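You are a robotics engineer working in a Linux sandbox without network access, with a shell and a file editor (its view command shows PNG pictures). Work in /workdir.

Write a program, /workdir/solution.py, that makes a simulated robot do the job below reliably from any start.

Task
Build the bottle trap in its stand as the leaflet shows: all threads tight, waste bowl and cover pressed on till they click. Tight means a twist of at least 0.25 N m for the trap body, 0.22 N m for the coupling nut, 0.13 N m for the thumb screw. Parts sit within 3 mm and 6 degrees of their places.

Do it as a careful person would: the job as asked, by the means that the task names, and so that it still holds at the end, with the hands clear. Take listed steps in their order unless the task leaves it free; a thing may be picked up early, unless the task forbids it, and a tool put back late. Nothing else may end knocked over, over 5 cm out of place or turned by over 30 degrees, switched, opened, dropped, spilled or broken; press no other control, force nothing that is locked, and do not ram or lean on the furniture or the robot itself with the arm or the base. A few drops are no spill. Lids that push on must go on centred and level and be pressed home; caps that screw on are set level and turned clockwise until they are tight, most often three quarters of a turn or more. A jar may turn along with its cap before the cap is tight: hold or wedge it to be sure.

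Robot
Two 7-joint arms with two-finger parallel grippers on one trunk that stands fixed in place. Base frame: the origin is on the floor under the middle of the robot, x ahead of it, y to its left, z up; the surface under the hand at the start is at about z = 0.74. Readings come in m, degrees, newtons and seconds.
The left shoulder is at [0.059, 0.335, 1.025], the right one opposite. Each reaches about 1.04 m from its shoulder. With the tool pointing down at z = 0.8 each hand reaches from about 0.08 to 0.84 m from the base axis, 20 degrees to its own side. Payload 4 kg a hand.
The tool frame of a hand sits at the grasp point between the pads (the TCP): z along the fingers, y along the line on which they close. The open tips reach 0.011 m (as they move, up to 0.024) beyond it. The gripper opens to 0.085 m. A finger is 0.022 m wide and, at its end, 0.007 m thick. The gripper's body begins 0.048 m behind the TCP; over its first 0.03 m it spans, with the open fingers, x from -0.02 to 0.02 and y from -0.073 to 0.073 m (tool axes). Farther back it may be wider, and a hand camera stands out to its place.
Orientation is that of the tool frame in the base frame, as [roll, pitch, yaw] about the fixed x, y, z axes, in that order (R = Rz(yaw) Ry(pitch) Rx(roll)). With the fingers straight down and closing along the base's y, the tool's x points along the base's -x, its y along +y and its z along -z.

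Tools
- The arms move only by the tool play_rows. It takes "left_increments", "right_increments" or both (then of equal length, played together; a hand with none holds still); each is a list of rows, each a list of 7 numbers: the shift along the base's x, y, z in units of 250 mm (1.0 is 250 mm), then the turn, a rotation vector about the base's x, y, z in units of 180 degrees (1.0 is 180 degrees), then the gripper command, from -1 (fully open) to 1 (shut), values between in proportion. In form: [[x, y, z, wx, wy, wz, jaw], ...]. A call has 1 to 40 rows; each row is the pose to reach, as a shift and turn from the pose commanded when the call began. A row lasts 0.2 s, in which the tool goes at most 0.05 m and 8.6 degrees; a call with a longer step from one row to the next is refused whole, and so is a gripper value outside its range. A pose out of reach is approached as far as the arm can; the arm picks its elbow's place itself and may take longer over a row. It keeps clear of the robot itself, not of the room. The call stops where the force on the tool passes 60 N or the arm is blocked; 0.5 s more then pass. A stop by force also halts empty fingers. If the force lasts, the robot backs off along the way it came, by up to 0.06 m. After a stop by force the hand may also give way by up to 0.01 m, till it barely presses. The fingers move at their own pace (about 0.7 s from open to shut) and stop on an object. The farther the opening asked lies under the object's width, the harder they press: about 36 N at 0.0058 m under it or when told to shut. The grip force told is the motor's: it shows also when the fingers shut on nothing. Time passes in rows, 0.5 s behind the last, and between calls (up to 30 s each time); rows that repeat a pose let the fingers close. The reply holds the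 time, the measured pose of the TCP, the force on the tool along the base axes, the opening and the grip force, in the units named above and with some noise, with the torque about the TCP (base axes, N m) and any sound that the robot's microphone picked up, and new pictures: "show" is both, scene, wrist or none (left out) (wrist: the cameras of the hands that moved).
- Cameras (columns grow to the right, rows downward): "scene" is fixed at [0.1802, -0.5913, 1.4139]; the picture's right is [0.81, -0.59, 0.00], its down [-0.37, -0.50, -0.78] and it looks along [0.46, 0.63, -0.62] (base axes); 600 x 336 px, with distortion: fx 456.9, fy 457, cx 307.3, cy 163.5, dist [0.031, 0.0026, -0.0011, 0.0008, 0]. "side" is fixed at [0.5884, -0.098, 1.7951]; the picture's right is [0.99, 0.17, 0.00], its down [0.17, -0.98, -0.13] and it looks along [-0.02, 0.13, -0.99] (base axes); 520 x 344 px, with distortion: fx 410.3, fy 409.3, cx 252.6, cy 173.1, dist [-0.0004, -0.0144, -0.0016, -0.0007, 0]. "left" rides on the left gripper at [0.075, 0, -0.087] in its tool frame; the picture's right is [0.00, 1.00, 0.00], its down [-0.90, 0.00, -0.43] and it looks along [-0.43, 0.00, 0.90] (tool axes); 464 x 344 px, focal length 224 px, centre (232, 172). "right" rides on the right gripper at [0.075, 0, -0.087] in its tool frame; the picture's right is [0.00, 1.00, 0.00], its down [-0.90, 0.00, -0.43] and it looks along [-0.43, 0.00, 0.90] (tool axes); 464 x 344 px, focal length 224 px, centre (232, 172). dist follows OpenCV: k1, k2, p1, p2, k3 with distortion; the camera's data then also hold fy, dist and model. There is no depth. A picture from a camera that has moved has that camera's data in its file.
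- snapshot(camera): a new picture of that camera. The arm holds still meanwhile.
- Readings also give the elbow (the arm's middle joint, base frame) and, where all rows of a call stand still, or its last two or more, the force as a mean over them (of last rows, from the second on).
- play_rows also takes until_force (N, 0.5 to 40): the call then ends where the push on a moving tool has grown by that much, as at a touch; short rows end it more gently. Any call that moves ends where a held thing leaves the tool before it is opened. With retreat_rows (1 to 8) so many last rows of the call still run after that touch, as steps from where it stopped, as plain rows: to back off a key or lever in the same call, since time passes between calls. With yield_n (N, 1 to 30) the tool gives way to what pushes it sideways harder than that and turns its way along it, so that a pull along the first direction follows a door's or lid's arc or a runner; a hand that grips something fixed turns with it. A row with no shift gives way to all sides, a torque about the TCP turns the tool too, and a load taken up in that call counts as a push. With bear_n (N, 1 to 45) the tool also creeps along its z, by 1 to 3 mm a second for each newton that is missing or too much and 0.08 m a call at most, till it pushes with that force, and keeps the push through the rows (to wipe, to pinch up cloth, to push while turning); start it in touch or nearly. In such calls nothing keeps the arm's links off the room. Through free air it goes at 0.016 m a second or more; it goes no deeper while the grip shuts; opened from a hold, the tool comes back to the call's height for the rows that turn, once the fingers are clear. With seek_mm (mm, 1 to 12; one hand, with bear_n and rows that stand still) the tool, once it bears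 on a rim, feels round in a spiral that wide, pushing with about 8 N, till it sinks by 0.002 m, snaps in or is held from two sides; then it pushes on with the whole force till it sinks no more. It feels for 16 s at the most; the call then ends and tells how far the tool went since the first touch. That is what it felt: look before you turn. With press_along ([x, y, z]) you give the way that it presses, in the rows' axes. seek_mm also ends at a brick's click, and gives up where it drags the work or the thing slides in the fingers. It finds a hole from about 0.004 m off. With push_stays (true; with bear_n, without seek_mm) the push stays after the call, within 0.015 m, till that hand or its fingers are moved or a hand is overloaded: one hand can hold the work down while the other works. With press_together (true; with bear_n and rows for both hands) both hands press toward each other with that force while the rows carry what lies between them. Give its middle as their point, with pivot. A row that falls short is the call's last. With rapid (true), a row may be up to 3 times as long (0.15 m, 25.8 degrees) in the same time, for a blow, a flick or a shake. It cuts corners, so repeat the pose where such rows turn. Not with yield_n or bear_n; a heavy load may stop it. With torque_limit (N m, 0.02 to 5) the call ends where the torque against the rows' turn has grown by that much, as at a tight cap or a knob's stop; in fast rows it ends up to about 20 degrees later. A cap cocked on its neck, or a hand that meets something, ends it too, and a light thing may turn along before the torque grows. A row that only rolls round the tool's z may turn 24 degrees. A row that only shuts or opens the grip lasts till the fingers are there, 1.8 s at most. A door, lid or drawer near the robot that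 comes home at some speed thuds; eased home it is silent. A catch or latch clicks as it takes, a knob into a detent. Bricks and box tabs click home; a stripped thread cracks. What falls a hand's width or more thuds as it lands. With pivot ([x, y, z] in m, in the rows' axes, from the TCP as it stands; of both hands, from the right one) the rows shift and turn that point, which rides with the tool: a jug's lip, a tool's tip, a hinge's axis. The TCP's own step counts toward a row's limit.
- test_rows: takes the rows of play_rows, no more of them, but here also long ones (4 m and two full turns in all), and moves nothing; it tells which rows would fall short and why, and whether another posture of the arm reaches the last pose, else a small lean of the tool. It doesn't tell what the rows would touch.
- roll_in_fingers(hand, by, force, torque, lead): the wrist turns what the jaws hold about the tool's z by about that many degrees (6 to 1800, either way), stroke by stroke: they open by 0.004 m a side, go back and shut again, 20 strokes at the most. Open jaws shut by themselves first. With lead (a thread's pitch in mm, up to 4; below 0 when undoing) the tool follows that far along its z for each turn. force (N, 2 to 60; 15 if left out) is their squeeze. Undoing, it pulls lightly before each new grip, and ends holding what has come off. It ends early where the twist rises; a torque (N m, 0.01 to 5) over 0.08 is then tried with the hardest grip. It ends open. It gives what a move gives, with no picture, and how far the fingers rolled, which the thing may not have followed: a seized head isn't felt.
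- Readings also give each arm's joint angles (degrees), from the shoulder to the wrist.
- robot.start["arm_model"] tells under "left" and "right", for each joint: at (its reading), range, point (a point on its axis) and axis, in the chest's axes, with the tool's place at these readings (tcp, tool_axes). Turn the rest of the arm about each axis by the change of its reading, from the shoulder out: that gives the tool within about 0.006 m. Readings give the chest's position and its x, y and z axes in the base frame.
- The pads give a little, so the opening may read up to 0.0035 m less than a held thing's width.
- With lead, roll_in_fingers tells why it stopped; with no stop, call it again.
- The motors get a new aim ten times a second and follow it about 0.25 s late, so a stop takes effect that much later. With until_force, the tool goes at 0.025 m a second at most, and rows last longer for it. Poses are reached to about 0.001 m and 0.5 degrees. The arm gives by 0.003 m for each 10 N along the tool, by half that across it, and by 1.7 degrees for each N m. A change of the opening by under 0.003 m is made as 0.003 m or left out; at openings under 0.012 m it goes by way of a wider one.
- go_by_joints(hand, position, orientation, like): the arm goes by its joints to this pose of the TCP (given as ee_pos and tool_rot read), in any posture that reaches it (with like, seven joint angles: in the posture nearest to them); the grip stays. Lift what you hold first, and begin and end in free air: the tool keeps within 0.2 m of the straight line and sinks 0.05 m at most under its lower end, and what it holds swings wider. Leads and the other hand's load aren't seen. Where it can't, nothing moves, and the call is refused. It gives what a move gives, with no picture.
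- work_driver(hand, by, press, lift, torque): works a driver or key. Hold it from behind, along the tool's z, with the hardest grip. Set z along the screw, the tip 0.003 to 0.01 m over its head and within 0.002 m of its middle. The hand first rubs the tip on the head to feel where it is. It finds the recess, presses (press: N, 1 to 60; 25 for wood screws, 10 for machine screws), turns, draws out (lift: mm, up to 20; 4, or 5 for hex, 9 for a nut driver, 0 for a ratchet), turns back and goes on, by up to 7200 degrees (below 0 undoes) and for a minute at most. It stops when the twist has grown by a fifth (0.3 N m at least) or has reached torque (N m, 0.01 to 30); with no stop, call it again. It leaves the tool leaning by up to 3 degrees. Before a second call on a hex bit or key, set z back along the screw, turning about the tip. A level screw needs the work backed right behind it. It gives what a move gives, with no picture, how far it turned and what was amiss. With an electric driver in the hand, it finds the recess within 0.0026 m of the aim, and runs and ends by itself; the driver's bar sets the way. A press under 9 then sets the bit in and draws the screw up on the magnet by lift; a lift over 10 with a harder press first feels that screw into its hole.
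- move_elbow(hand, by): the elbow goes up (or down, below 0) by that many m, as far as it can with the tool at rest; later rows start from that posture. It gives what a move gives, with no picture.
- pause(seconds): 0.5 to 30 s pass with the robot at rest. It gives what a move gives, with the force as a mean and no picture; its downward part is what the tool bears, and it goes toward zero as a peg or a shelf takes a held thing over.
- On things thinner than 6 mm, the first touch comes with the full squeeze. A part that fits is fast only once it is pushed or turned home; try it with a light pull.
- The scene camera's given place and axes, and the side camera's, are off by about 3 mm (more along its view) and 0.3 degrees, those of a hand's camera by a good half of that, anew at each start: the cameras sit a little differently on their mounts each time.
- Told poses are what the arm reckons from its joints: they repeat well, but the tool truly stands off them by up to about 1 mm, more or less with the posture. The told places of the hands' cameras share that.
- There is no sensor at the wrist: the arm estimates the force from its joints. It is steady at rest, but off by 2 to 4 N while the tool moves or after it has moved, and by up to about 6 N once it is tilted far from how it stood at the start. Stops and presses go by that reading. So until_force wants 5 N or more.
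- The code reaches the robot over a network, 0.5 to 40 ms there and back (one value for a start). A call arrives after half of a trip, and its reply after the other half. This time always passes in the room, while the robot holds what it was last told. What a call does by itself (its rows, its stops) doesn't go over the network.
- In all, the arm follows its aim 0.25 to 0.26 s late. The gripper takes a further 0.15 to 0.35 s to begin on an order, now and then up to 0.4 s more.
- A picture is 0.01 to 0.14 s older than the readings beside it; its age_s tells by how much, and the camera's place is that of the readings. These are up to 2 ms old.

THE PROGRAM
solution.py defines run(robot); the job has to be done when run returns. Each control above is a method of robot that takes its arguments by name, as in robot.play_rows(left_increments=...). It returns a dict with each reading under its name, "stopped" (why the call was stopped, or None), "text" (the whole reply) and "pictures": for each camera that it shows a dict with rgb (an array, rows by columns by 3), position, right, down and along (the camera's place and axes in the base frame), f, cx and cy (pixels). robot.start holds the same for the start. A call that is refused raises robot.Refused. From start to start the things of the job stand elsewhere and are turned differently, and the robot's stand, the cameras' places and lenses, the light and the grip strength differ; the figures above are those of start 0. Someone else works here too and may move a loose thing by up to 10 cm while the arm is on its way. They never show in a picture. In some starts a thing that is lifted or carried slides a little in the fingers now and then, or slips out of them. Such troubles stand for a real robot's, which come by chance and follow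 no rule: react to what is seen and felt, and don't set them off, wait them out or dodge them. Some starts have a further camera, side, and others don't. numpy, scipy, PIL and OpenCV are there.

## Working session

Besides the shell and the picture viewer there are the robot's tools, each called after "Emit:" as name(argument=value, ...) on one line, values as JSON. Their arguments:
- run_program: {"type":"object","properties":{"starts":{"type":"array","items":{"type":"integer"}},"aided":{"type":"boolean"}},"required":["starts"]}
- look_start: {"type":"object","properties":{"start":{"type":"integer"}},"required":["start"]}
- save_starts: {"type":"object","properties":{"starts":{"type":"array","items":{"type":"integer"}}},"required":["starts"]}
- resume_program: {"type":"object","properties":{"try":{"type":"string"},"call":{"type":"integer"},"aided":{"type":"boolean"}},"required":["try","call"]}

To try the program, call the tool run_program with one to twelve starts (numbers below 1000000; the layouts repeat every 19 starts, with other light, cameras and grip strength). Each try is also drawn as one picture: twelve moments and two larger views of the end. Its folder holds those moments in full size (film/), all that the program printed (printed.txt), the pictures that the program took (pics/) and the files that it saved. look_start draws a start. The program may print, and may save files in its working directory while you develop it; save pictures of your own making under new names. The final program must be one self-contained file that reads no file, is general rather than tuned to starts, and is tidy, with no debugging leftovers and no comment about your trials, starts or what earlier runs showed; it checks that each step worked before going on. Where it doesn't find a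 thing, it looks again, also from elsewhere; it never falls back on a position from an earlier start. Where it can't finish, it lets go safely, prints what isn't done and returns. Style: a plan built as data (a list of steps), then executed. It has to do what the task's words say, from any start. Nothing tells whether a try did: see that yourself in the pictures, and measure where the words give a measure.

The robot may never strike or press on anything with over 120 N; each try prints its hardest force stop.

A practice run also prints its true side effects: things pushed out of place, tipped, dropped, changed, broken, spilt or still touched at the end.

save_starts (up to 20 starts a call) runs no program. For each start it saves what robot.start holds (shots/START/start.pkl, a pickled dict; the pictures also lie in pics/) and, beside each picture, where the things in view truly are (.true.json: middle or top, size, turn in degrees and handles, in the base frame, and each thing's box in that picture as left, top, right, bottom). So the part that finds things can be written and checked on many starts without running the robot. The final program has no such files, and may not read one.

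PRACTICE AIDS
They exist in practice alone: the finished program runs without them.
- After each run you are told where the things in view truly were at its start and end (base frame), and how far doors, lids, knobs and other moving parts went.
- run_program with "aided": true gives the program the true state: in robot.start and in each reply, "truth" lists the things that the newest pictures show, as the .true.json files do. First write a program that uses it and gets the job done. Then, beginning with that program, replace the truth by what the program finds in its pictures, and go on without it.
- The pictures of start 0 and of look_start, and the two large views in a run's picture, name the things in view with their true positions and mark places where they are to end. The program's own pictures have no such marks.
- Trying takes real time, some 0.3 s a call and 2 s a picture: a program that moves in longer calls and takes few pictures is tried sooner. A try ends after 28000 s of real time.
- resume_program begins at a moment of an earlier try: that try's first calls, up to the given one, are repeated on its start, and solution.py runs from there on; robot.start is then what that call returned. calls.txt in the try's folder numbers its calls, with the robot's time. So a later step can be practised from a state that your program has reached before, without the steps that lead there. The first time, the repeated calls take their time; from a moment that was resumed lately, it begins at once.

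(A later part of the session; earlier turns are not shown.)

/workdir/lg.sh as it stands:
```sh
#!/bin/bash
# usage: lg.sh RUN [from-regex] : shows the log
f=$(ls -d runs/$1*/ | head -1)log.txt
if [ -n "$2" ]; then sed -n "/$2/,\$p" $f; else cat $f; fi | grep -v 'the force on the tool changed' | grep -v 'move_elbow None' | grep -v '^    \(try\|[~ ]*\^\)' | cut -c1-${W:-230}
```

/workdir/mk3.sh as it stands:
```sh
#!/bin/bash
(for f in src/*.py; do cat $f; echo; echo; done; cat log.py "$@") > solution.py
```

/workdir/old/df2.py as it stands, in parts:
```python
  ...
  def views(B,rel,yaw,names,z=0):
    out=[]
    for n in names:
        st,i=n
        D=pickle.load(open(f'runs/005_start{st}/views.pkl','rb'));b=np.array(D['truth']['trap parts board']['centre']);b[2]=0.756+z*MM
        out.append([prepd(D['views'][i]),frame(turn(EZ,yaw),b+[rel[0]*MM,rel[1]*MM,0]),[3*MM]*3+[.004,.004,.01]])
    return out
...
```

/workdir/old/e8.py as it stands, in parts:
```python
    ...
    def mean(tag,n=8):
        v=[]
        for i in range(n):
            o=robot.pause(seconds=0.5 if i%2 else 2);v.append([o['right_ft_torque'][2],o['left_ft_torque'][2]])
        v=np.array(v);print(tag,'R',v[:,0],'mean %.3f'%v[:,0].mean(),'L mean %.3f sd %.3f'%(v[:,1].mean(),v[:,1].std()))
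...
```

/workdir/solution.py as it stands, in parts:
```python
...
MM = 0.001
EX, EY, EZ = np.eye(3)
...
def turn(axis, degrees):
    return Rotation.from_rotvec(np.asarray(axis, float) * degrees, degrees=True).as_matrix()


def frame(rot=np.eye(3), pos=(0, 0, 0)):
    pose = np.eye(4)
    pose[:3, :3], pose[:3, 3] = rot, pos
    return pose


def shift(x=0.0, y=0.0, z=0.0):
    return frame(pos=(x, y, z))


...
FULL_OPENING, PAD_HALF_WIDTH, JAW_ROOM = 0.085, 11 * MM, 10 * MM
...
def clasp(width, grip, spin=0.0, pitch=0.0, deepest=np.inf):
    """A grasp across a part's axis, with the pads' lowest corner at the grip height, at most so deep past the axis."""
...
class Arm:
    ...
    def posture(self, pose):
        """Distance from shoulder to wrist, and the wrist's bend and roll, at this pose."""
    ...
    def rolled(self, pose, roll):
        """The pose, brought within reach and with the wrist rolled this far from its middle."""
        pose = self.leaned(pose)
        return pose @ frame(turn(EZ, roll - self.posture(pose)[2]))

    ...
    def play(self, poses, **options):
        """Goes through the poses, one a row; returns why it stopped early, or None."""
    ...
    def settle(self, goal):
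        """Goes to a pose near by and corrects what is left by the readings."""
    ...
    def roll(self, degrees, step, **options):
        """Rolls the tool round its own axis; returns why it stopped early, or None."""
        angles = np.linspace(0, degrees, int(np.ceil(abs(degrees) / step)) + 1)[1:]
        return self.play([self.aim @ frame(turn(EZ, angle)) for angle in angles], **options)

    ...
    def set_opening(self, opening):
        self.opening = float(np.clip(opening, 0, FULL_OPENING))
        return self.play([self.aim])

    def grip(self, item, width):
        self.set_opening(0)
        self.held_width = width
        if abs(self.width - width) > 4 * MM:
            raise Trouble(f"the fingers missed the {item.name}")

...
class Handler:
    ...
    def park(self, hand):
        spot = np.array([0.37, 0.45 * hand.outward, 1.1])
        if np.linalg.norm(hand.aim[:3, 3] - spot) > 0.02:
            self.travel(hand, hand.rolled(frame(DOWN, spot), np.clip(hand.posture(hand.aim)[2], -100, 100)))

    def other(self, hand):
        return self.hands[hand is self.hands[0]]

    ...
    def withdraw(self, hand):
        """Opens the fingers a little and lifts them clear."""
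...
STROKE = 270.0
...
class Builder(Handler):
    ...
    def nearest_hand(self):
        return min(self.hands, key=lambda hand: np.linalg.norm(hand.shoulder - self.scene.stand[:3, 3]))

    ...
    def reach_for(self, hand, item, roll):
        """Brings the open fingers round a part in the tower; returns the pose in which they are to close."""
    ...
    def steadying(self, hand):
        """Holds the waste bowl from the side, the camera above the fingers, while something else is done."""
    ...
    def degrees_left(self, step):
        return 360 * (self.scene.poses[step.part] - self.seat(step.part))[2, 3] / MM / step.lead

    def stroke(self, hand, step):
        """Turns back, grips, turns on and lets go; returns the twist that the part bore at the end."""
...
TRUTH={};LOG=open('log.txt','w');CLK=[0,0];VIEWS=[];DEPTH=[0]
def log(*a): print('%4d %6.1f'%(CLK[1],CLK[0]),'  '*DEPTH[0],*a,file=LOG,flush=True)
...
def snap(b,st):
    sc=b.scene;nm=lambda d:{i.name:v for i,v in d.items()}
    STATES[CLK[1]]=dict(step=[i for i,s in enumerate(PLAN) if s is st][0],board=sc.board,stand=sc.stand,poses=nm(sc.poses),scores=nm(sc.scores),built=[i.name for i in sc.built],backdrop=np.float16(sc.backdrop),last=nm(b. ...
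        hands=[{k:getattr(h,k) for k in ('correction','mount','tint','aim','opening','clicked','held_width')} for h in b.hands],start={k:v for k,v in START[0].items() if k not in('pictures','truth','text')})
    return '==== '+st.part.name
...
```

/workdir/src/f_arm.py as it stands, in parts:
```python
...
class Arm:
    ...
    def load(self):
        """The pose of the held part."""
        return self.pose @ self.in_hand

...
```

```bash
cd /workdir && for s in 3 9; do echo "== $s"; W=200 ./lg.sh 056_start$s 'screw ==== thumb' | cut -c1-200 | head -75; done
```

```text
== 3
1161 1427.8  screw ==== thumb screw
1166 1439.4  find_tower: shown 0.16 stand 0.80 yaw -0.0/-91.0 | fibre washer 0.60 [636.  -48.2 979. ] yaw -45.2 tilt 0.0 TRUE [637. -49.] yaw -134.0 tilt 0 z [0.979, 0.983]
1180 1465.1  find_tower: shown 0.41 stand 0.66 yaw -0.0/-91.0 | thumb screw 0.68 [635.1 -50.4 963.7] yaw -105.0 tilt 0.0 TRUE [636. -49.] yaw 175.0 tilt 0 z [0.964, 1.007]
1186 1470.4  start yaw [175.0, 124.0]
1198 1484.4  stroke: twist 0.00 left 1890 r [ 635.4  -51.1 1017.1] F[ 0.5 -0.4  2. ] T[-0.04  0.02  0.14] w 27.6 g 0 yaw -108.9
1211 1503.5  stroke: twist 0.00 left 1619 r [ 634.6  -52.  1015.6] F[ 1.5 -0.1  0.5] T[-0.11  0.31  0.18] w 27.6 g 0 yaw -109.3
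1222 1521.2  stroke: twist 0.00 left 1349 r [ 634.6  -50.4 1015.9] F[1.7 1.  1.2] T[-0.18  0.17  0.29] w 27.6 g 0 yaw -109.2
1235 1541.7  stroke: twist 0.00 left 1079 r [ 636.5  -49.8 1018.2] F[1.2 0.7 0.2] T[-0.2   0.18  0.21] w 27.6 g 0 yaw -108.6
1248 1560.8  stroke: twist 0.00 left 808 r [ 636.1  -50.4 1015.3] F[ 1.6  0.2 -0.7] T[-0.09  0.17  0.29] w 27.6 g 0 yaw -109.8
1261 1580.0  stroke: twist 0.00 left 537 r [ 635.3  -51.2 1013.8] F[ 1.2  0.9 -1.1] T[-0.24  0.1   0.16] w 27.6 g 0 yaw -109.0
1274 1599.2  stroke: twist 0.00 left 267 r [ 635.3  -49.6 1012.3] F[ 1.3 -0.2 -1.2] T[-0.03  0.11  0.21] w 27.6 g 0 yaw -108.6
1304 1631.9  free mean 0.211 sd 0.056 oth -0.290 [0.23 0.16 0.25 0.26 0.28 0.23 0.1  0.18] F [ 1.9  0.2 -0.7] [-95.0, 124.0]
1311 1637.0  at -82 mean 0.212 sd 0.048 oth -0.290 [0.25 0.23 0.24 0.13] F [1.  1.3 7. ] [-102.0, 124.0]
1316 1640.0  at -74 mean 0.165 sd 0.023 oth -0.290 [0.13 0.19 0.18 0.16] F [1.8 0.1 7.1] [-110.0, 124.0]
1321 1643.1  at -66 mean 0.188 sd 0.033 oth -0.290 [0.16 0.21 0.15 0.23] F [ 1.3 -0.9  8. ] [-117.0, 124.0]
1326 1646.0  at -58 mean 0.253 sd 0.037 oth -0.290 [0.2  0.24 0.27 0.3 ] F [ 0.7 -0.1  6.7] [-124.0, 124.0]
1331 1648.9  at -50 mean 0.265 sd 0.022 oth -0.290 [0.24 0.3  0.26 0.26] F [ 1.4 -0.9  6.3] [-132.0, 124.0]
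1336 1651.9  at -42 mean 0.273 sd 0.066 oth -0.290 [0.27 0.38 0.21 0.23] F [-0.1  0.7  5.9] [-139.0, 124.0]
1341 1654.9  at -34 mean 0.250 sd 0.007 oth -0.290 [0.25 0.25 0.24 0.26] F [-0.2  0.1  4.6] [-147.0, 124.0]
1346 1657.8  at -26 mean 0.275 sd 0.069 oth -0.290 [0.18 0.24 0.35 0.33] F [ 0.2 -0.4  4.5] [-154.0, 124.0]
1351 1660.8  at -18 mean 0.285 sd 0.034 oth -0.290 [0.25 0.34 0.28 0.27] F [0.3 0.6 5.9] [-161.0, 124.0]
1356 1663.8  at -10 mean 0.273 sd 0.051 oth -0.290 [0.28 0.35 0.25 0.21] F [ 1.7 -0.4  5.8] [-168.0, 124.0]
1361 1666.6  at -2 mean 0.250 sd 0.019 oth -0.290 [0.28 0.25 0.23 0.24] F [0.7 0.9 3.9] [-175.0, 124.0]
1366 1669.5  at 6 mean 0.302 sd 0.049 oth -0.290 [0.24 0.27 0.36 0.34] F [0.9 0.1 6.6] [178.0, 124.0]
1371 1672.5  at 14 mean 0.375 sd 0.059 oth -0.290 [0.41 0.45 0.34 0.3 ] F [0.2 0.6 5.9] [175.0, 124.0]
1376 1675.3  at 22 mean 0.380 sd 0.047 oth -0.290 [0.34 0.37 0.46 0.35] F [0.7 0.7 4.7] [175.0, 124.0]
1381 1678.5  at 30 mean 0.298 sd 0.027 oth -0.290 [0.27 0.28 0.3  0.34] F [1.1 0.5 4.4] [174.0, 124.0]
1386 1681.3  at 38 mean 0.332 sd 0.034 oth -0.290 [0.35 0.3  0.38 0.3 ] F [ 1.3 -0.1  4.3] [172.0, 124.0]
1391 1684.2  at 46 mean 0.250 sd 0.016 oth -0.290 [0.23 0.27 0.26 0.24] F [ 1.4 -0.4  3.5] [171.0, 124.0]
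1396 1687.2  at 54 mean 0.228 sd 0.085 oth -0.290 [0.17 0.12 0.3  0.32] F [ 1.9 -0.2  3.5] [171.0, 124.0]
1401 1690.0  at 62 mean 0.380 sd 0.059 oth -0.290 [0.48 0.33 0.36 0.35] F [ 1.3 -0.5  4.3] [169.0, 124.0]
1406 1692.9  at 70 mean 0.367 sd 0.048 oth -0.290 [0.39 0.43 0.35 0.3 ] F [1.4 0.8 3.8] [168.0, 124.0]
1411 1695.8  at 78 mean 0.205 sd 0.046 oth -0.290 [0.15 0.17 0.25 0.25] F [-0.1  0.6  4.5] [168.0, 124.0]
1416 1698.6  at 86 mean 0.318 sd 0.054 oth -0.290 [0.28 0.25 0.37 0.37] F [ 0.8 -0.1  4. ] [166.0, 124.0]
1427 1706.2  free mean 0.205 sd 0.090 oth -0.290 [0.35 0.29 0.28 0.15 0.17 0.08 0.22 0.1 ] F [1.4 0.2 4. ] [166.0, 124.0]
1444 1722.5  free mean 0.195 sd 0.069 oth -0.290 [0.13 0.24 0.26 0.1  0.15 0.16 0.2  0.32] F [ 0.4 -0.8  1.7] [166.0, 125.0]
1467 1739.0  slip 2 bear 1 mean 0.304 sd 0.086 oth -0.290 [0.32 0.35 0.28 0.23 0.1  0.2  0.34 0.34 0.33 0.4  0.39 0.32 0.46 0.36 0.28 0.37 0.14 0.26 0.25 0.36] F [2.  0.8 4.8] [162.0, 124.0]
1478 1746.5  free mean 0.190 sd 0.056 oth -0.290 [0.19 0.12 0.08 0.26 0.23 0.21 0.22 0.21] F [0.3 0.4 0.7] [163.0, 125.0]
1495 1759.0  free mean 0.151 sd 0.052 oth -0.290 [0.12 0.17 0.12 0.17 0.17 0.13 0.07 0.26] F [ 1.5 -0.9  0.3] [163.0, 125.0]
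1510 1770.2  slip 8 bear 1 mean 0.318 sd 0.056 oth -0.290 [0.32 0.38 0.36 0.19 0.4  0.34 0.3  0.29 0.36 0.25 0.29 0.34] F [4.7 0.1 2.4] [160.0, 124.0]
1521 1777.7  free mean 0.149 sd 0.072 oth -0.290 [0.22 0.19 0.21 0.13 0.17 0.2  0.06 0.01] F [0.8 1.1 1.3] [160.0, 125.0]
1538 1791.1  free mean 0.154 sd 0.050 oth -0.290 [0.1  0.12 0.13 0.14 0.24 0.18 0.1  0.22] F [0.9 1.2 0. ] [160.0, 125.0]
1549 1799.9  slip 20 bear 1 mean 0.351 sd 0.069 oth -0.290 [0.34 0.35 0.24 0.35 0.26 0.44 0.39 0.44] F [ 0.6 -1.3  4.1] [158.0, 124.0]
1560 1807.4  free mean 0.184 sd 0.073 oth -0.290 [0.07 0.15 0.21 0.24 0.3  0.24 0.16 0.1 ] F [ 1.4 -0.3  2.9] [158.0, 125.0]
1577 1823.2  free mean 0.184 sd 0.046 oth -0.290 [0.19 0.21 0.28 0.19 0.15 0.17 0.11 0.17] F [ 1.5 -0.2 -0.5] [158.0, 125.0]
1592 1833.9  slip 8 bear 0 mean 0.303 sd 0.091 oth -0.290 [0.4  0.11 0.32 0.35 0.26 0.36 0.26 0.32 0.23 0.29 0.25 0.49] F [1.2 1.  0.4] [156.0, 124.0]
1603 1841.2  free mean 0.193 sd 0.029 oth -0.290 [0.17 0.2  0.19 0.25 0.17 0.15 0.19 0.22] F [ 0.5 -0.8  0.6] [156.0, 125.0]
1620 1854.7  free mean 0.191 sd 0.043 oth -0.290 [0.21 0.12 0.16 0.21 0.15 0.2  0.27 0.21] F [ 0.  -0.3  1. ] [156.0, 125.0]
1635 1865.3  slip 8 bear 3 mean 0.363 sd 0.043 oth -0.290 [0.42 0.31 0.43 0.41 0.32 0.38 0.33 0.36 0.38 0.29 0.38 0.35] F [ 2.3 -0.5  6.1] [127.0, 124.0]
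1646 1872.9  free mean 0.241 sd 0.068 oth -0.290 [0.22 0.28 0.25 0.24 0.37 0.25 0.11 0.21] F [1.2 0.6 2.3] [128.0, 125.0]
1655 1891.2  ! roll_in_fingers the twist at the wrist rose to the torque asked for
1656 1891.2  rif 0.1 ['fingers rolled: 1.0', 'strokes: 2', 'stopped: the twist at the wrist rose to the torque asked for'] [128.0, 125.0]
1665 1909.5  ! roll_in_fingers the twist at the wrist rose to the torque asked for
1666 1909.5  rif 0.13 ['fingers rolled: 2.0', 'strokes: 2', 'stopped: the twist at the wrist rose to the torque asked for'] [128.0, 125.0]
1674 1926.8  ! roll_in_fingers the twist at the wrist rose to the torque asked for
1675 1926.8  rif 0.16 ['fingers rolled: 2.0', 'strokes: 2', 'stopped: the twist at the wrist rose to the torque asked for'] [128.0, 125.0]
1684 1945.6  ! roll_in_fingers the twist at the wrist rose to the torque asked for
1685 1945.6  rif 0.2 ['fingers rolled: 2.0', 'strokes: 2', 'stopped: the twist at the wrist rose to the torque asked for'] [128.0, 125.0]
1689 1956.6  rif 0.25 ['fingers rolled: 120.0', 'strokes: 2'] [127.0, 125.0]
1695 1980.0  rif 0.3 ['fingers rolled: 120.0', 'strokes: 3'] [126.0, 125.0]
1698 1984.0  place ==== waste cover
1698 1984.0    pick waste cover right pitch 0 w 58 cost 4.1 posture [ 0.48 39.02 -3.71] -> [ 0.71 98.04 -3.62]
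1703 1993.0      confirm: 0.76/0.80 [ 536.4 -366.2  756.5] yaw 0.0 tilt 0.0 TRUE [ 537. -365.] yaw -23.0 tilt 0 z [0.756, 0.775]
1706 1995.8      confirm: 0.79/0.80 [ 536.6 -366.3  756.5] yaw 0.0 tilt 0.1 TRUE [ 537. -365.] yaw -23.0 tilt 0 z [0.756, 0.775]
1718 2005.9      grip: r [ 536.4 -365.8  785.4] F[1.8 0.3 0.3] T[-0.34  0.22  0.23] w 58.0 g 36
1722 2011.8    check_held: in hand [ 0.  -0.1 28.8] axis [  0.26   0.19 -57.3 ] | [ 586.4  -77.5 1012.8] yaw 29.9 tilt 0.3 TRUE [587. -75.] yaw 7.0 tilt 1 z [1.012, 1.033]
1722 2011.8    find_tower: shown 0.39 stand 0.79 yaw -0.0/-91.0 | thumb screw 0.74 [634.9 -50.3 957.7] yaw -120.0 tilt 0.0 TRUE [635. -49.] yaw 127.0 tilt 0 z [0.957, 1.0]
1729 2019.4    feel: False r [ 635.2  -50.4 1019.5] F[ 2.  -0.9  4.8] T[-0.15  0.28  0.32] w 58.0 g 37 goal [ 634.7  -50.4 1015.7] foot 990.7
1729 2019.4    let_go  part [635.3 -50.3 990.7] yaw 29.7 tilt 0.2
1734 2023.2    inspect: True 0.58 [635.7 -50.6 991.7] yaw 29.7 tilt 0.2 vs [634.9 -50.3 990.9] TRUE [636. -49.] yaw 7.0 tilt 0 z [0.991, 1.01]
1734 2023.2  press ==== waste cover
1737 2025.2    find_tower: shown 0.61 stand 0.71 yaw -0.0/-91.0 | waste cover 0.61 [635.5 -50.6 990.9] yaw 29.7 tilt 0.0 TRUE [636. -49.] yaw 7.0 tilt 0 z [0.991, 1.01]
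1751 2040.1    ! play_rows None heard: snap
1757 2048.3  settle [0.4 0.4 0.4 0.7 0.2 0.3 0.2 0.6 0.3 0.3 0.1 0.3 0.4 0.3 0.3 0.3 0.6 0.3 0.2 0.1 0.2 0.3 0.3 0.5 0.2 0.3 0.5 0.7 0.7 0.3 0.3 0.8 0.9 0.5 0.3 0.4 0.3 0.1 1.1 0.9 0.4 1.3 0.3 0.3 0.7
 0.7 0.7 0.3 1.  0.6 1.4 0.3 1.1 0.3 0.8 0.2 0.3 0.3 1.  0.2 1.4 0.7 0.7 0.4 1.1 1.1 0.6 1.  0.9 0.5 0.2 0.4 0.3 0.3 0.5 0.3 0.3 0.3 0.6 0.3 0.3 0.2]
== 9
1032 1239.9  screw ==== thumb screw
1039 1256.0  find_tower: shown 0.12 stand 0.82 yaw 0.0/-90.0 | fibre washer 0.59 [588.9   3.7 979. ] yaw -44.9 tilt 0.0 TRUE [588.   2.] yaw -135.0 tilt 0 z [0.979, 0.983]
1055 1283.2  find_tower: shown 0.49 stand 0.69 yaw -0.2/-90.0 | thumb screw 0.70 [588.5  -1.3 963.7] yaw -30.2 tilt 0.0 TRUE [588.   0.] yaw -147.0 tilt 0 z [0.964, 1.007]
1061 1288.6  start yaw [-147.0, -22.0]
1073 1303.1  stroke: twist 0.00 left 1890 r [ 587.8   -1.5 1016.8] F[-1.3 -0.6 -0.6] T[ 0.13 -0.22  0.05] w 27.6 g 0 yaw -103.2
1086 1322.4  stroke: twist 0.00 left 1619 r [ 588.1   -1.9 1016.3] F[ 1.1 -1.6  1.7] T[ 0.13  0.05 -0.02] w 27.6 g 0 yaw -102.8
1099 1342.1  stroke: twist 0.00 left 1350 r [ 588.4   -1.6 1015.7] F[0.2 0.5 2.3] T[-0.02  0.06 -0.02] w 27.6 g 0 yaw -102.4
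1112 1361.3  stroke: twist 0.00 left 1080 r [ 588.5   -1.9 1014.8] F[-0.3  0.5  0.6] T[-0.07 -0.1   0.11] w 27.6 g 0 yaw -102.7
1120 1378.8  stroke: twist 0.00 left 809 r [ 588.4   -1.8 1014.1] F[-0.1 -0.6  0. ] T[ 0.01 -0.07  0.12] w 27.6 g 0 yaw -102.8
1133 1397.8  stroke: twist 0.00 left 539 r [ 587.9   -1.4 1012.9] F[ 0.4 -0.3  3.1] T[0.09 0.11 0.1 ] w 27.6 g 0 yaw -103.1
1146 1417.6  stroke: twist 0.00 left 269 r [ 588.3   -1.5 1013. ] F[ 0.4 -2.   1.4] T[ 0.39 -0.01  0.07] w 27.6 g 0 yaw -103.0
1176 1449.8  free mean 0.029 sd 0.037 oth -0.300 [-0.01 -0.04  0.02  0.06  0.08  0.06  0.03  0.03] F [ 1.1 -0.8  0.9] [-56.0, -21.0]
1183 1454.9  at -82 mean 0.045 sd 0.040 oth -0.300 [0.04 0.03 0.   0.11] F [ 1.5 -2.   8.9] [-64.0, -21.0]
1188 1457.9  at -74 mean 0.122 sd 0.043 oth -0.300 [0.09 0.13 0.08 0.19] F [ 0.4 -0.9  6.5] [-72.0, -21.0]
1193 1460.9  at -66 mean 0.062 sd 0.024 oth -0.300 [0.09 0.03 0.05 0.08] F [ 0.1 -2.6  6.4] [-80.0, -21.0]
1198 1463.9  at -58 mean 0.050 sd 0.042 oth -0.300 [ 0.07  0.09  0.06 -0.02] F [ 1.1 -1.5  5.4] [-88.0, -21.0]
1203 1466.9  at -50 mean 0.035 sd 0.015 oth -0.300 [0.05 0.04 0.01 0.04] F [ 0.1 -2.3  7.2] [-96.0, -21.0]
1208 1470.0  at -42 mean 0.128 sd 0.040 oth -0.300 [0.06 0.15 0.16 0.14] F [ 0.1 -1.5  6.6] [-105.0, -21.0]
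1213 1473.0  at -34 mean 0.172 sd 0.028 oth -0.300 [0.15 0.16 0.16 0.22] F [-1.7 -0.9  5.3] [-112.0, -21.0]
1218 1476.0  at -26 mean 0.208 sd 0.043 oth -0.300 [0.17 0.19 0.28 0.19] F [ 0.1 -0.9  6. ] [-120.0, -21.0]
1223 1479.0  at -18 mean 0.215 sd 0.027 oth -0.300 [0.17 0.24 0.22 0.23] F [-0.4 -0.7  5.7] [-128.0, -21.0]
1228 1482.0  at -10 mean 0.265 sd 0.022 oth -0.300 [0.3  0.26 0.24 0.26] F [ 0.  -1.6  6.5] [-136.0, -21.0]
1233 1485.0  at -2 mean 0.278 sd 0.022 oth -0.300 [0.24 0.29 0.29 0.29] F [-1.4 -2.   6.8] [-143.0, -21.0]
1238 1488.0  at 6 mean 0.230 sd 0.035 oth -0.300 [0.27 0.26 0.2  0.19] F [-1.4 -0.9  5. ] [-149.0, -21.0]
1243 1491.2  at 14 mean 0.173 sd 0.023 oth -0.300 [0.19 0.15 0.2  0.15] F [-0.2 -0.1  3.2] [-150.0, -21.0]
1248 1494.3  at 22 mean 0.198 sd 0.039 oth -0.300 [0.14 0.2  0.2  0.25] F [ 0.1 -0.7  3.5] [-151.0, -21.0]
1253 1497.3  at 30 mean 0.285 sd 0.015 oth -0.300 [0.27 0.27 0.3  0.3 ] F [-0.3  0.   3.9] [-156.0, -21.0]
1258 1500.3  at 38 mean 0.333 sd 0.018 oth -0.300 [0.33 0.36 0.33 0.31] F [1.4 0.3 3.4] [-159.0, -21.0]
1269 1508.2  free mean 0.003 sd 0.026 oth -0.300 [ 0.04  0.04  0.    0.02 -0.02 -0.02 -0.03 -0.01] F [ 0.  -0.9  1.9] [-159.0, -21.0]
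1286 1522.8  free mean 0.031 sd 0.078 oth -0.300 [ 0.02 -0.07 -0.08 -0.03  0.07  0.11  0.13  0.1 ] F [-0.8  1.2 -0.1] [-159.0, -21.0]
1309 1540.6  slip 2 bear 1 mean 0.231 sd 0.073 oth -0.300 [0.13 0.21 0.22 0.24 0.25 0.41 0.33 0.23 0.24 0.22 0.21 0.22 0.22 0.15 0.07 0.16 0.22 0.27 0.29 0.33] F [0.5 0.8 4. ] [-165.0, -21.0]
1320 1548.5  free mean 0.089 sd 0.021 oth -0.300 [0.08 0.08 0.12 0.12 0.09 0.08 0.09 0.05] F [ 0.4 -1.6 -0.4] [-165.0, -21.0]
1337 1561.4  free mean 0.134 sd 0.037 oth -0.300 [0.11 0.15 0.21 0.16 0.13 0.12 0.08 0.11] F [ 1.7 -1.5  0.4] [-165.0, -21.0]
1352 1573.1  slip 8 bear 1 mean 0.255 sd 0.059 oth -0.300 [0.24 0.37 0.2  0.22 0.31 0.34 0.2  0.27 0.25 0.19 0.29 0.18] F [0.4 0.4 5.2] [-168.0, -21.0]
1363 1580.9  free mean 0.073 sd 0.066 oth -0.300 [ 0.03  0.01 -0.01  0.02  0.08  0.12  0.17  0.16] F [-1.1 -0.7  0.8] [-168.0, -21.0]
1380 1595.0  free mean 0.030 sd 0.020 oth -0.300 [-0.01  0.04  0.04  0.05  0.04  0.01  0.05  0.02] F [ 1.2 -0.6  1.7] [-168.0, -21.0]
1391 1603.8  slip 20 bear 1 mean 0.261 sd 0.062 oth -0.300 [0.29 0.24 0.23 0.19 0.2  0.23 0.33 0.38] F [0.8 1.  3.8] [-171.0, -21.0]
1402 1611.9  free mean 0.120 sd 0.035 oth -0.300 [0.2  0.13 0.09 0.09 0.12 0.14 0.1  0.09] F [0.2 0.1 3.3] [-171.0, -21.0]
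1414 1622.8  free mean 0.099 sd 0.016 oth -0.300 [0.11 0.08 0.1  0.12 0.11 0.07 0.09 0.11] F [1.9 1.3 0.6] [-171.0, -21.0]
1429 1634.0  slip 8 bear 0 mean 0.286 sd 0.048 oth -0.300 [0.28 0.2  0.29 0.25 0.36 0.29 0.22 0.26 0.37 0.3  0.29 0.32] F [ 0.9 -0.8  1.3] [-174.0, -21.0]
1440 1641.8  free mean 0.080 sd 0.033 oth -0.300 [0.08 0.05 0.04 0.06 0.05 0.11 0.13 0.12] F [0.7 0.8 1.8] [-174.0, -21.0]
1457 1656.0  free mean 0.125 sd 0.026 oth -0.300 [0.1  0.1  0.15 0.13 0.12 0.09 0.17 0.14] F [-0.5 -0.2  1. ] [-174.0, -21.0]
1472 1667.6  slip 8 bear 3 mean 0.265 sd 0.053 oth -0.300 [0.26 0.26 0.24 0.38 0.25 0.27 0.3  0.34 0.19 0.21 0.28 0.2 ] F [-0.2 -0.4  8.4] [159.0, -21.0]
1483 1675.5  free mean 0.071 sd 0.034 oth -0.300 [0.04 0.06 0.05 0.03 0.13 0.08 0.12 0.06] F [ 0.5 -0.6  5.7] [159.0, -21.0]
1492 1694.3  ! roll_in_fingers the twist at the wrist rose to the torque asked for
1493 1694.3  rif 0.1 ['fingers rolled: 0.0', 'strokes: 2', 'stopped: the twist at the wrist rose to the torque asked for'] [159.0, -21.0]
1502 1713.5  ! roll_in_fingers the twist at the wrist rose to the torque asked for
1503 1713.5  rif 0.13 ['fingers rolled: 1.0', 'strokes: 2', 'stopped: the twist at the wrist rose to the torque asked for'] [159.0, -21.0]
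1512 1733.7  ! roll_in_fingers the twist at the wrist rose to the torque asked for
1513 1733.7  rif 0.16 ['fingers rolled: 1.0', 'strokes: 2', 'stopped: the twist at the wrist rose to the torque asked for'] [159.0, -21.0]
1517 1753.9  rif 0.2 ['fingers rolled: 120.0', 'strokes: 3'] [158.0, -21.0]
1526 1774.1  ! roll_in_fingers the twist at the wrist rose to the torque asked for
1527 1774.1  rif 0.25 ['fingers rolled: 2.0', 'strokes: 2', 'stopped: the twist at the wrist rose to the torque asked for'] [158.0, -21.0]
1537 1790.0  rif 0.3 ['fingers rolled: 120.0', 'strokes: 2'] [157.0, -21.0]
1540 1793.4  place ==== waste cover
1540 1793.4    pick waste cover right pitch 0 w 58 cost 4.2 posture [ 0.6  54.84  5.31] -> [ 0.69 93.76  2.5 ]
1546 1805.7      confirm: 0.75/0.82 [ 652.8 -280.   756.3] yaw -0.0 tilt 0.0 TRUE [ 652. -279.] yaw 11.0 tilt 0 z [0.756, 0.775]
1549 1808.6      confirm: 0.80/0.82 [ 652.5 -280.7  756.4] yaw -0.0 tilt 0.0 TRUE [ 652. -279.] yaw 11.0 tilt 0 z [0.756, 0.775]
1565 1822.5      grip: r [ 652.2 -280.6  784.2] F[-2.5 -0.2  1.3] T[ 0.08 -0.39  0.08] w 56.8 g 41
1569 1828.1    check_held: in hand [-0.4 -0.2 27.7] axis [  0.12   0.16 -57.3 ] | [ 540.   -28.8 1013. ] yaw 29.9 tilt 0.0 TRUE [540. -27.] yaw 41.0 tilt 0 z [1.012, 1.032]
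1569 1828.1    find_tower: shown 0.39 stand 0.80 yaw -0.2/-90.0 | thumb screw 0.73 [588.1  -1.1 957.7] yaw -45.2 tilt 0.0 TRUE [588.   0.] yaw 157.0 tilt 0 z [0.957, 1.0]
1573 1833.4    feel: False r [ 588.5   -1.4 1018.6] F[ 0.3 -0.6  6.4] T[-0.12  0.13  0.06] w 56.8 g 41 goal [ 588.4   -1.  1014.6] foot 990.9
1573 1833.4    let_go  part [588.2  -1.5 990.9] yaw 29.9 tilt 0.2
1578 1837.1    inspect: True 0.63 [588.6  -1.2 991.6] yaw 29.9 tilt 0.2 vs [588.1  -1.1 990.9] TRUE [588.   0.] yaw 41.0 tilt 0 z [0.991, 1.01]
1578 1837.1  press ==== waste cover
1581 1839.0    find_tower: shown 0.61 stand 0.74 yaw -0.2/-90.0 | waste cover 0.63 [588.3  -1.2 990.9] yaw 29.9 tilt 0.0 TRUE [588.   0.] yaw 41.0 tilt 0 z [0.991, 1.01]
1598 1856.9    ! play_rows None heard: snap
1604 1865.5  settle [0.3 0.3 0.8 0.2 0.2 0.3 0.5 0.2 0.6 0.4 0.3 0.8 0.3 0.3 0.6 0.6 0.6 0.3 0.4 0.2 0.3 0.1 0.2 0.9 0.7 1.  0.3 0.1 0.7 0.2 0.3 0.3 0.5 0.4 0.4 0.9 0.7 0.7 0.7 0.2 1.1 1.  0.3 0.3 0.2
 0.3 0.3 0.3 0.6 0.3 0.3 0.4 0.3 0.7 0.2 0.4 0.9 0.3 0.4 0.2 0.2 0.4 0.2 0.3 0.6 0.3 0.3 1.2 0.6 0.1 0.3 0.4 1.4 0.4 0.5 0.1 0.2 0.8]
```

```bash
cd /workdir && cat > /tmp/q.py <<'E'
import pickle
for s in (3,9,1):
    try: V=pickle.load(open(f'runs/056_start{s}/views.pkl','rb'))
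    except Exception as e: print(e);continue
    print(s)
    for v in V:
        t=v['truth']
        if 'thumb screw' in t and t['thumb screw']['centre'][2]>0.97 and t['thumb screw']['tilt']<3:
            print(v['call'],[(n.split()[-1],t[n]['yaw'],t[n]['foot_top_z']) for n in ('thumb screw','waste strainer','fibre washer','waste gasket','waste bowl')])
E
python3 /tmp/q.py | cut -c1-250; python3 -c "
import pickle
V=pickle.load(open('/workdir/runs/056_start3/views.pkl','rb'));print(V[-1]['truth']['thumb screw'])"; ls runs/056_start3; cat runs/056_start3/printed.txt
```

```text
3
1125 [('screw', 174.0, [1.001, 1.044]), ('strainer', -120.0, [0.967, 0.986]), ('washer', -136.0, [0.979, 0.983]), ('gasket', -90.0, [0.974, 0.979]), ('bowl', 123.0, [0.934, 0.982])]
1151 [('screw', 175.0, [0.964, 1.007]), ('strainer', -120.0, [0.967, 0.986]), ('washer', -134.0, [0.979, 0.983]), ('gasket', -89.0, [0.974, 0.979]), ('bowl', 124.0, [0.934, 0.982])]
1156 [('screw', 175.0, [0.964, 1.007]), ('strainer', -120.0, [0.967, 0.986]), ('washer', -134.0, [0.979, 0.983]), ('gasket', -89.0, [0.974, 0.979]), ('bowl', 124.0, [0.934, 0.982])]
1161 [('screw', 175.0, [0.964, 1.007]), ('strainer', -120.0, [0.967, 0.986]), ('washer', -134.0, [0.979, 0.983]), ('gasket', -89.0, [0.974, 0.979]), ('bowl', 124.0, [0.934, 0.982])]
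1166 [('screw', 175.0, [0.964, 1.007]), ('strainer', -120.0, [0.967, 0.986]), ('washer', -134.0, [0.979, 0.983]), ('gasket', -89.0, [0.974, 0.979]), ('bowl', 124.0, [0.934, 0.982])]
1180 [('screw', 175.0, [0.964, 1.007]), ('strainer', -120.0, [0.967, 0.986]), ('washer', -134.0, [0.979, 0.983]), ('gasket', -89.0, [0.974, 0.979]), ('bowl', 124.0, [0.934, 0.982])]
1703 [('screw', 127.0, [0.957, 1.0]), ('strainer', -138.0, [0.967, 0.986]), ('washer', -145.0, [0.979, 0.983]), ('gasket', -90.0, [0.974, 0.979]), ('bowl', 125.0, [0.934, 0.982])]
1706 [('screw', 127.0, [0.957, 1.0]), ('strainer', -138.0, [0.967, 0.986]), ('washer', -145.0, [0.979, 0.983]), ('gasket', -90.0, [0.974, 0.979]), ('bowl', 125.0, [0.934, 0.982])]
1722 [('screw', 127.0, [0.957, 1.0]), ('strainer', -138.0, [0.967, 0.986]), ('washer', -145.0, [0.979, 0.983]), ('gasket', -90.0, [0.974, 0.979]), ('bowl', 125.0, [0.934, 0.982])]
1734 [('screw', 127.0, [0.957, 1.0]), ('strainer', -138.0, [0.967, 0.986]), ('washer', -145.0, [0.979, 0.983]), ('gasket', -90.0, [0.974, 0.979]), ('bowl', 125.0, [0.934, 0.982])]
1737 [('screw', 127.0, [0.957, 1.0]), ('strainer', -138.0, [0.967, 0.986]), ('washer', -145.0, [0.979, 0.983]), ('gasket', -90.0, [0.974, 0.979]), ('bowl', 125.0, [0.934, 0.982])]
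9
1005 [('screw', -147.0, [0.999, 1.042]), ('strainer', 151.0, [0.967, 0.986]), ('washer', -135.0, [0.979, 0.983]), ('gasket', -91.0, [0.974, 0.979]), ('bowl', -22.0, [0.934, 0.982])]
1023 [('screw', -147.0, [0.964, 1.007]), ('strainer', 151.0, [0.967, 0.986]), ('washer', -135.0, [0.979, 0.983]), ('gasket', -91.0, [0.974, 0.979]), ('bowl', -22.0, [0.934, 0.982])]
1027 [('screw', -147.0, [0.964, 1.007]), ('strainer', 151.0, [0.967, 0.986]), ('washer', -135.0, [0.979, 0.983]), ('gasket', -91.0, [0.974, 0.979]), ('bowl', -22.0, [0.934, 0.982])]
1032 [('screw', -147.0, [0.964, 1.007]), ('strainer', 151.0, [0.967, 0.986]), ('washer', -135.0, [0.979, 0.983]), ('gasket', -91.0, [0.974, 0.979]), ('bowl', -22.0, [0.934, 0.982])]
1039 [('screw', -147.0, [0.964, 1.007]), ('strainer', 151.0, [0.967, 0.986]), ('washer', -135.0, [0.979, 0.983]), ('gasket', -91.0, [0.974, 0.979]), ('bowl', -22.0, [0.934, 0.982])]
1055 [('screw', -147.0, [0.964, 1.007]), ('strainer', 151.0, [0.967, 0.986]), ('washer', -135.0, [0.979, 0.983]), ('gasket', -91.0, [0.974, 0.979]), ('bowl', -22.0, [0.934, 0.982])]
1546 [('screw', 157.0, [0.957, 1.0]), ('strainer', 134.0, [0.966, 0.986]), ('washer', -145.0, [0.979, 0.983]), ('gasket', -92.0, [0.974, 0.979]), ('bowl', -21.0, [0.934, 0.982])]
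1549 [('screw', 157.0, [0.957, 1.0]), ('strainer', 134.0, [0.966, 0.986]), ('washer', -145.0, [0.979, 0.983]), ('gasket', -92.0, [0.974, 0.979]), ('bowl', -21.0, [0.934, 0.982])]
1569 [('screw', 157.0, [0.957, 1.0]), ('strainer', 134.0, [0.966, 0.986]), ('washer', -145.0, [0.979, 0.983]), ('gasket', -92.0, [0.974, 0.979]), ('bowl', -21.0, [0.934, 0.982])]
1578 [('screw', 157.0, [0.957, 1.0]), ('strainer', 134.0, [0.966, 0.986]), ('washer', -145.0, [0.979, 0.983]), ('gasket', -92.0, [0.974, 0.979]), ('bowl', -21.0, [0.934, 0.982])]
1581 [('screw', 157.0, [0.957, 1.0]), ('strainer', 134.0, [0.966, 0.986]), ('washer', -145.0, [0.979, 0.983]), ('gasket', -92.0, [0.974, 0.979]), ('bowl', -21.0, [0.934, 0.982])]
1
1048 [('screw', -104.0, [0.999, 1.043]), ('strainer', -39.0, [0.967, 0.986]), ('washer', -139.0, [0.979, 0.983]), ('gasket', -90.0, [0.974, 0.979]), ('bowl', -90.0, [0.934, 0.982])]
1073 [('screw', -104.0, [0.964, 1.007]), ('strainer', -39.0, [0.967, 0.986]), ('washer', -139.0, [0.979, 0.983]), ('gasket', -90.0, [0.974, 0.979]), ('bowl', -90.0, [0.934, 0.982])]
1077 [('screw', -104.0, [0.964, 1.007]), ('strainer', -39.0, [0.967, 0.986]), ('washer', -139.0, [0.979, 0.983]), ('gasket', -90.0, [0.974, 0.979]), ('bowl', -90.0, [0.934, 0.982])]
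1081 [('screw', -104.0, [0.964, 1.007]), ('strainer', -39.0, [0.967, 0.986]), ('washer', -139.0, [0.979, 0.983]), ('gasket', -90.0, [0.974, 0.979]), ('bowl', -90.0, [0.934, 0.982])]
1088 [('screw', -104.0, [0.964, 1.007]), ('strainer', -39.0, [0.967, 0.986]), ('washer', -139.0, [0.979, 0.983]), ('gasket', -90.0, [0.974, 0.979]), ('bowl', -90.0, [0.934, 0.982])]
1102 [('screw', -104.0, [0.964, 1.007]), ('strainer', -38.0, [0.967, 0.986]), ('washer', -138.0, [0.979, 0.983]), ('gasket', -90.0, [0.974, 0.979]), ('bowl', -90.0, [0.934, 0.982])]
1625 [('screw', -155.0, [0.957, 1.0]), ('strainer', -55.0, [0.966, 0.986]), ('washer', -148.0, [0.979, 0.983]), ('gasket', -90.0, [0.974, 0.979]), ('bowl', -88.0, [0.934, 0.982])]
1628 [('screw', -155.0, [0.957, 1.0]), ('strainer', -55.0, [0.966, 0.986]), ('washer', -148.0, [0.979, 0.983]), ('gasket', -90.0, [0.974, 0.979]), ('bowl', -88.0, [0.934, 0.982])]
1650 [('screw', -155.0, [0.957, 1.0]), ('strainer', -55.0, [0.966, 0.986]), ('washer', -148.0, [0.979, 0.983]), ('gasket', -90.0, [0.974, 0.979]), ('bowl', -88.0, [0.934, 0.982])]
1653 [('screw', -155.0, [0.957, 1.0]), ('strainer', -55.0, [0.966, 0.986]), ('washer', -148.0, [0.979, 0.983]), ('gasket', -90.0, [0.974, 0.979]), ('bowl', -88.0, [0.934, 0.982])]
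1657 [('screw', -155.0, [0.957, 1.0]), ('strainer', -55.0, [0.966, 0.986]), ('washer', -148.0, [0.979, 0.983]), ('gasket', -90.0, [0.974, 0.979]), ('bowl', -88.0, [0.934, 0.982])]
1661 [('screw', -155.0, [0.957, 1.0]), ('strainer', -55.0, [0.966, 0.986]), ('washer', -148.0, [0.979, 0.983]), ('gasket', -90.0, [0.974, 0.979]), ('bowl', -88.0, [0.934, 0.982])]
1664 [('screw', -155.0, [0.957, 1.0]), ('strainer', -55.0, [0.966, 0.986]), ('washer', -148.0, [0.979, 0.983]), ('gasket', -90.0, [0.974, 0.979]), ('bowl', -88.0, [0.934, 0.982])]
1667 [('screw', -155.0, [0.957, 1.0]), ('strainer', -55.0, [0.966, 0.986]), ('washer', -148.0, [0.979, 0.983]), ('gasket', -90.0, [0.974, 0.979]), ('bowl', -88.0, [0.934, 0.982])]
1670 [('screw', -155.0, [0.957, 1.0]), ('strainer', -55.0, [0.966, 0.986]), ('washer', -148.0, [0.979, 0.983]), ('gasket', -90.0, [0.974, 0.979]), ('bowl', -88.0, [0.934, 0.982])]
1674 [('screw', -155.0, [0.957, 1.0]), ('strainer', -55.0, [0.966, 0.986]), ('washer', -148.0, [0.979, 0.983]), ('gasket', -90.0, [0.974, 0.979]), ('bowl', -88.0, [0.934, 0.982])]
1681 [('screw', -155.0, [0.957, 1.0]), ('strainer', -55.0, [0.966, 0.986]), ('washer', -148.0, [0.979, 0.983]), ('gasket', -90.0, [0.974, 0.979]), ('bowl', -88.0, [0.934, 0.982])]
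1684 [('screw', -155.0, [0.957, 1.0]), ('strainer', -55.0, [0.966, 0.986]), ('washer', -148.0, [0.979, 0.983]), ('gasket', -90.0, [0.974, 0.979]), ('bowl', -88.0, [0.934, 0.982])]
1687 [('screw', -155.0, [0.957, 1.0]), ('strainer', -55.0, [0.966, 0.986]), ('washer', -148.0, [0.979, 0.983]), ('gasket', -90.0, [0.974, 0.979]), ('bowl', -88.0, [0.934, 0.982])]
1691 [('screw', -155.0, [0.957, 1.0]), ('strainer', -55.0, [0.966, 0.986]), ('washer', -148.0, [0.979, 0.983]), ('gasket', -90.0, [0.974, 0.979]), ('bowl', -88.0, [0.934, 0.982])]
1698 [('screw', -155.0, [0.957, 1.0]), ('strainer', -55.0, [0.966, 0.986]), ('washer', -148.0, [0.979, 0.983]), ('gasket', -90.0, [0.974, 0.979]), ('bowl', -88.0, [0.934, 0.982])]
1701 [('screw', -155.0, [0.957, 1.0]), ('strainer', -55.0, [0.966, 0.986]), ('washer', -148.0, [0.979, 0.983]), ('gasket', -90.0, [0.974, 0.979]), ('bowl', -88.0, [0.934, 0.982])]
1704 [('screw', -155.0, [0.957, 1.0]), ('strainer', -55.0, [0.966, 0.986]), ('washer', -148.0, [0.979, 0.983]), ('gasket', -90.0, [0.974, 0.979]), ('bowl', -88.0, [0.934, 0.982])]
1708 [('screw', -155.0, [0.957, 1.0]), ('strainer', -55.0, [0.966, 0.986]), ('washer', -148.0, [0.979, 0.983]), ('gasket', -90.0, [0.974, 0.979]), ('bowl', -88.0, [0.934, 0.982])]
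{'name': 'thumb screw', 'centre': [0.635, -0.049, 0.979], 'size': [0.018, 0.018, 0.043], 'yaw': 127.0, 'tilt': 0, 'foot_top_z': [0.957, 1.0]}
calls.txt
film
film.png
log.txt
pics
printed.txt
solution.py
states.pkl
views.pkl
The bottle trap is built.
```

```bash
cd /workdir && cat > y3.py <<'E'
ATTEMPTS=5
def tyaw(hand,*names):
    o=hand.robot.snapshot(camera='scene')
    return [TRUTH[n]['yaw'] for n in names]
def exp_screw(self,step):
    snap(self,step);log('screw ====',step.part.name)
    hand=self.nearest_hand();oth=self.other(hand);item=step.part;scene=self.scene
    self.park(oth)
    names=[item.name,'waste strainer','fibre washer','waste bowl']
    with self.steadying(oth):
        self.reach_for(hand,item,-STROKE/2);log('start yaw',tyaw(hand,*names))
        while self.degrees_left(step)>1: self.stroke(hand,step)
        log('yaw',tyaw(hand,*names))
        def begin(roll=-96):
            start=hand.rolled(scene.poses[item]@clasp(item.width*MM,item.grip*MM).tool,roll)
            hand.roll(roll-hand.posture(hand.aim)[2],20);hand.settle(start);return start
        def steps(n,d):
            out=[]
            for i in range(n):
                hand.play([hand.aim@frame(turn(EZ,d))]);out.append((hand.torque[2],hand.force[2]))
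            return np.array(out)
        begin();b=steps(20,8);log('free %.3f F %.1f'%tuple(b.mean(0)))
        for depth in (4,8,12,16,20,26):
            s=begin();hand.grip(item,item.width*MM);g=hand.squeeze;hand.play([shift(z=-depth*MM)@s]*2)
            o=steps(20,8);log('depth %d twist %.3f F %.1f dz %.1f g %.0f w %.1f'%(depth,*(o.mean(0)-b.mean(0)),(hand.pose-s)[2,3]*1000,g,hand.width*1000),o[:,0]-b[:,0].mean(),tyaw(hand,*names))
            hand.play([hand.pose]);hand.play([shift(z=(s-hand.pose)[2,3])@hand.pose]*2);hand.set_opening(item.width*MM+JAW_ROOM)
        begin();b=steps(20,8);log('free %.3f F %.1f'%tuple(b.mean(0)),tyaw(hand,*names))
    self.withdraw(hand)
exp_screw.__name__='screw'
PLAN=[replace(st,skill=exp_screw) if st.steadied else st for st in PLAN]
E
./mk3.sh y3.py && python3 -m py_compile solution.py
```

```text
(no output)
```

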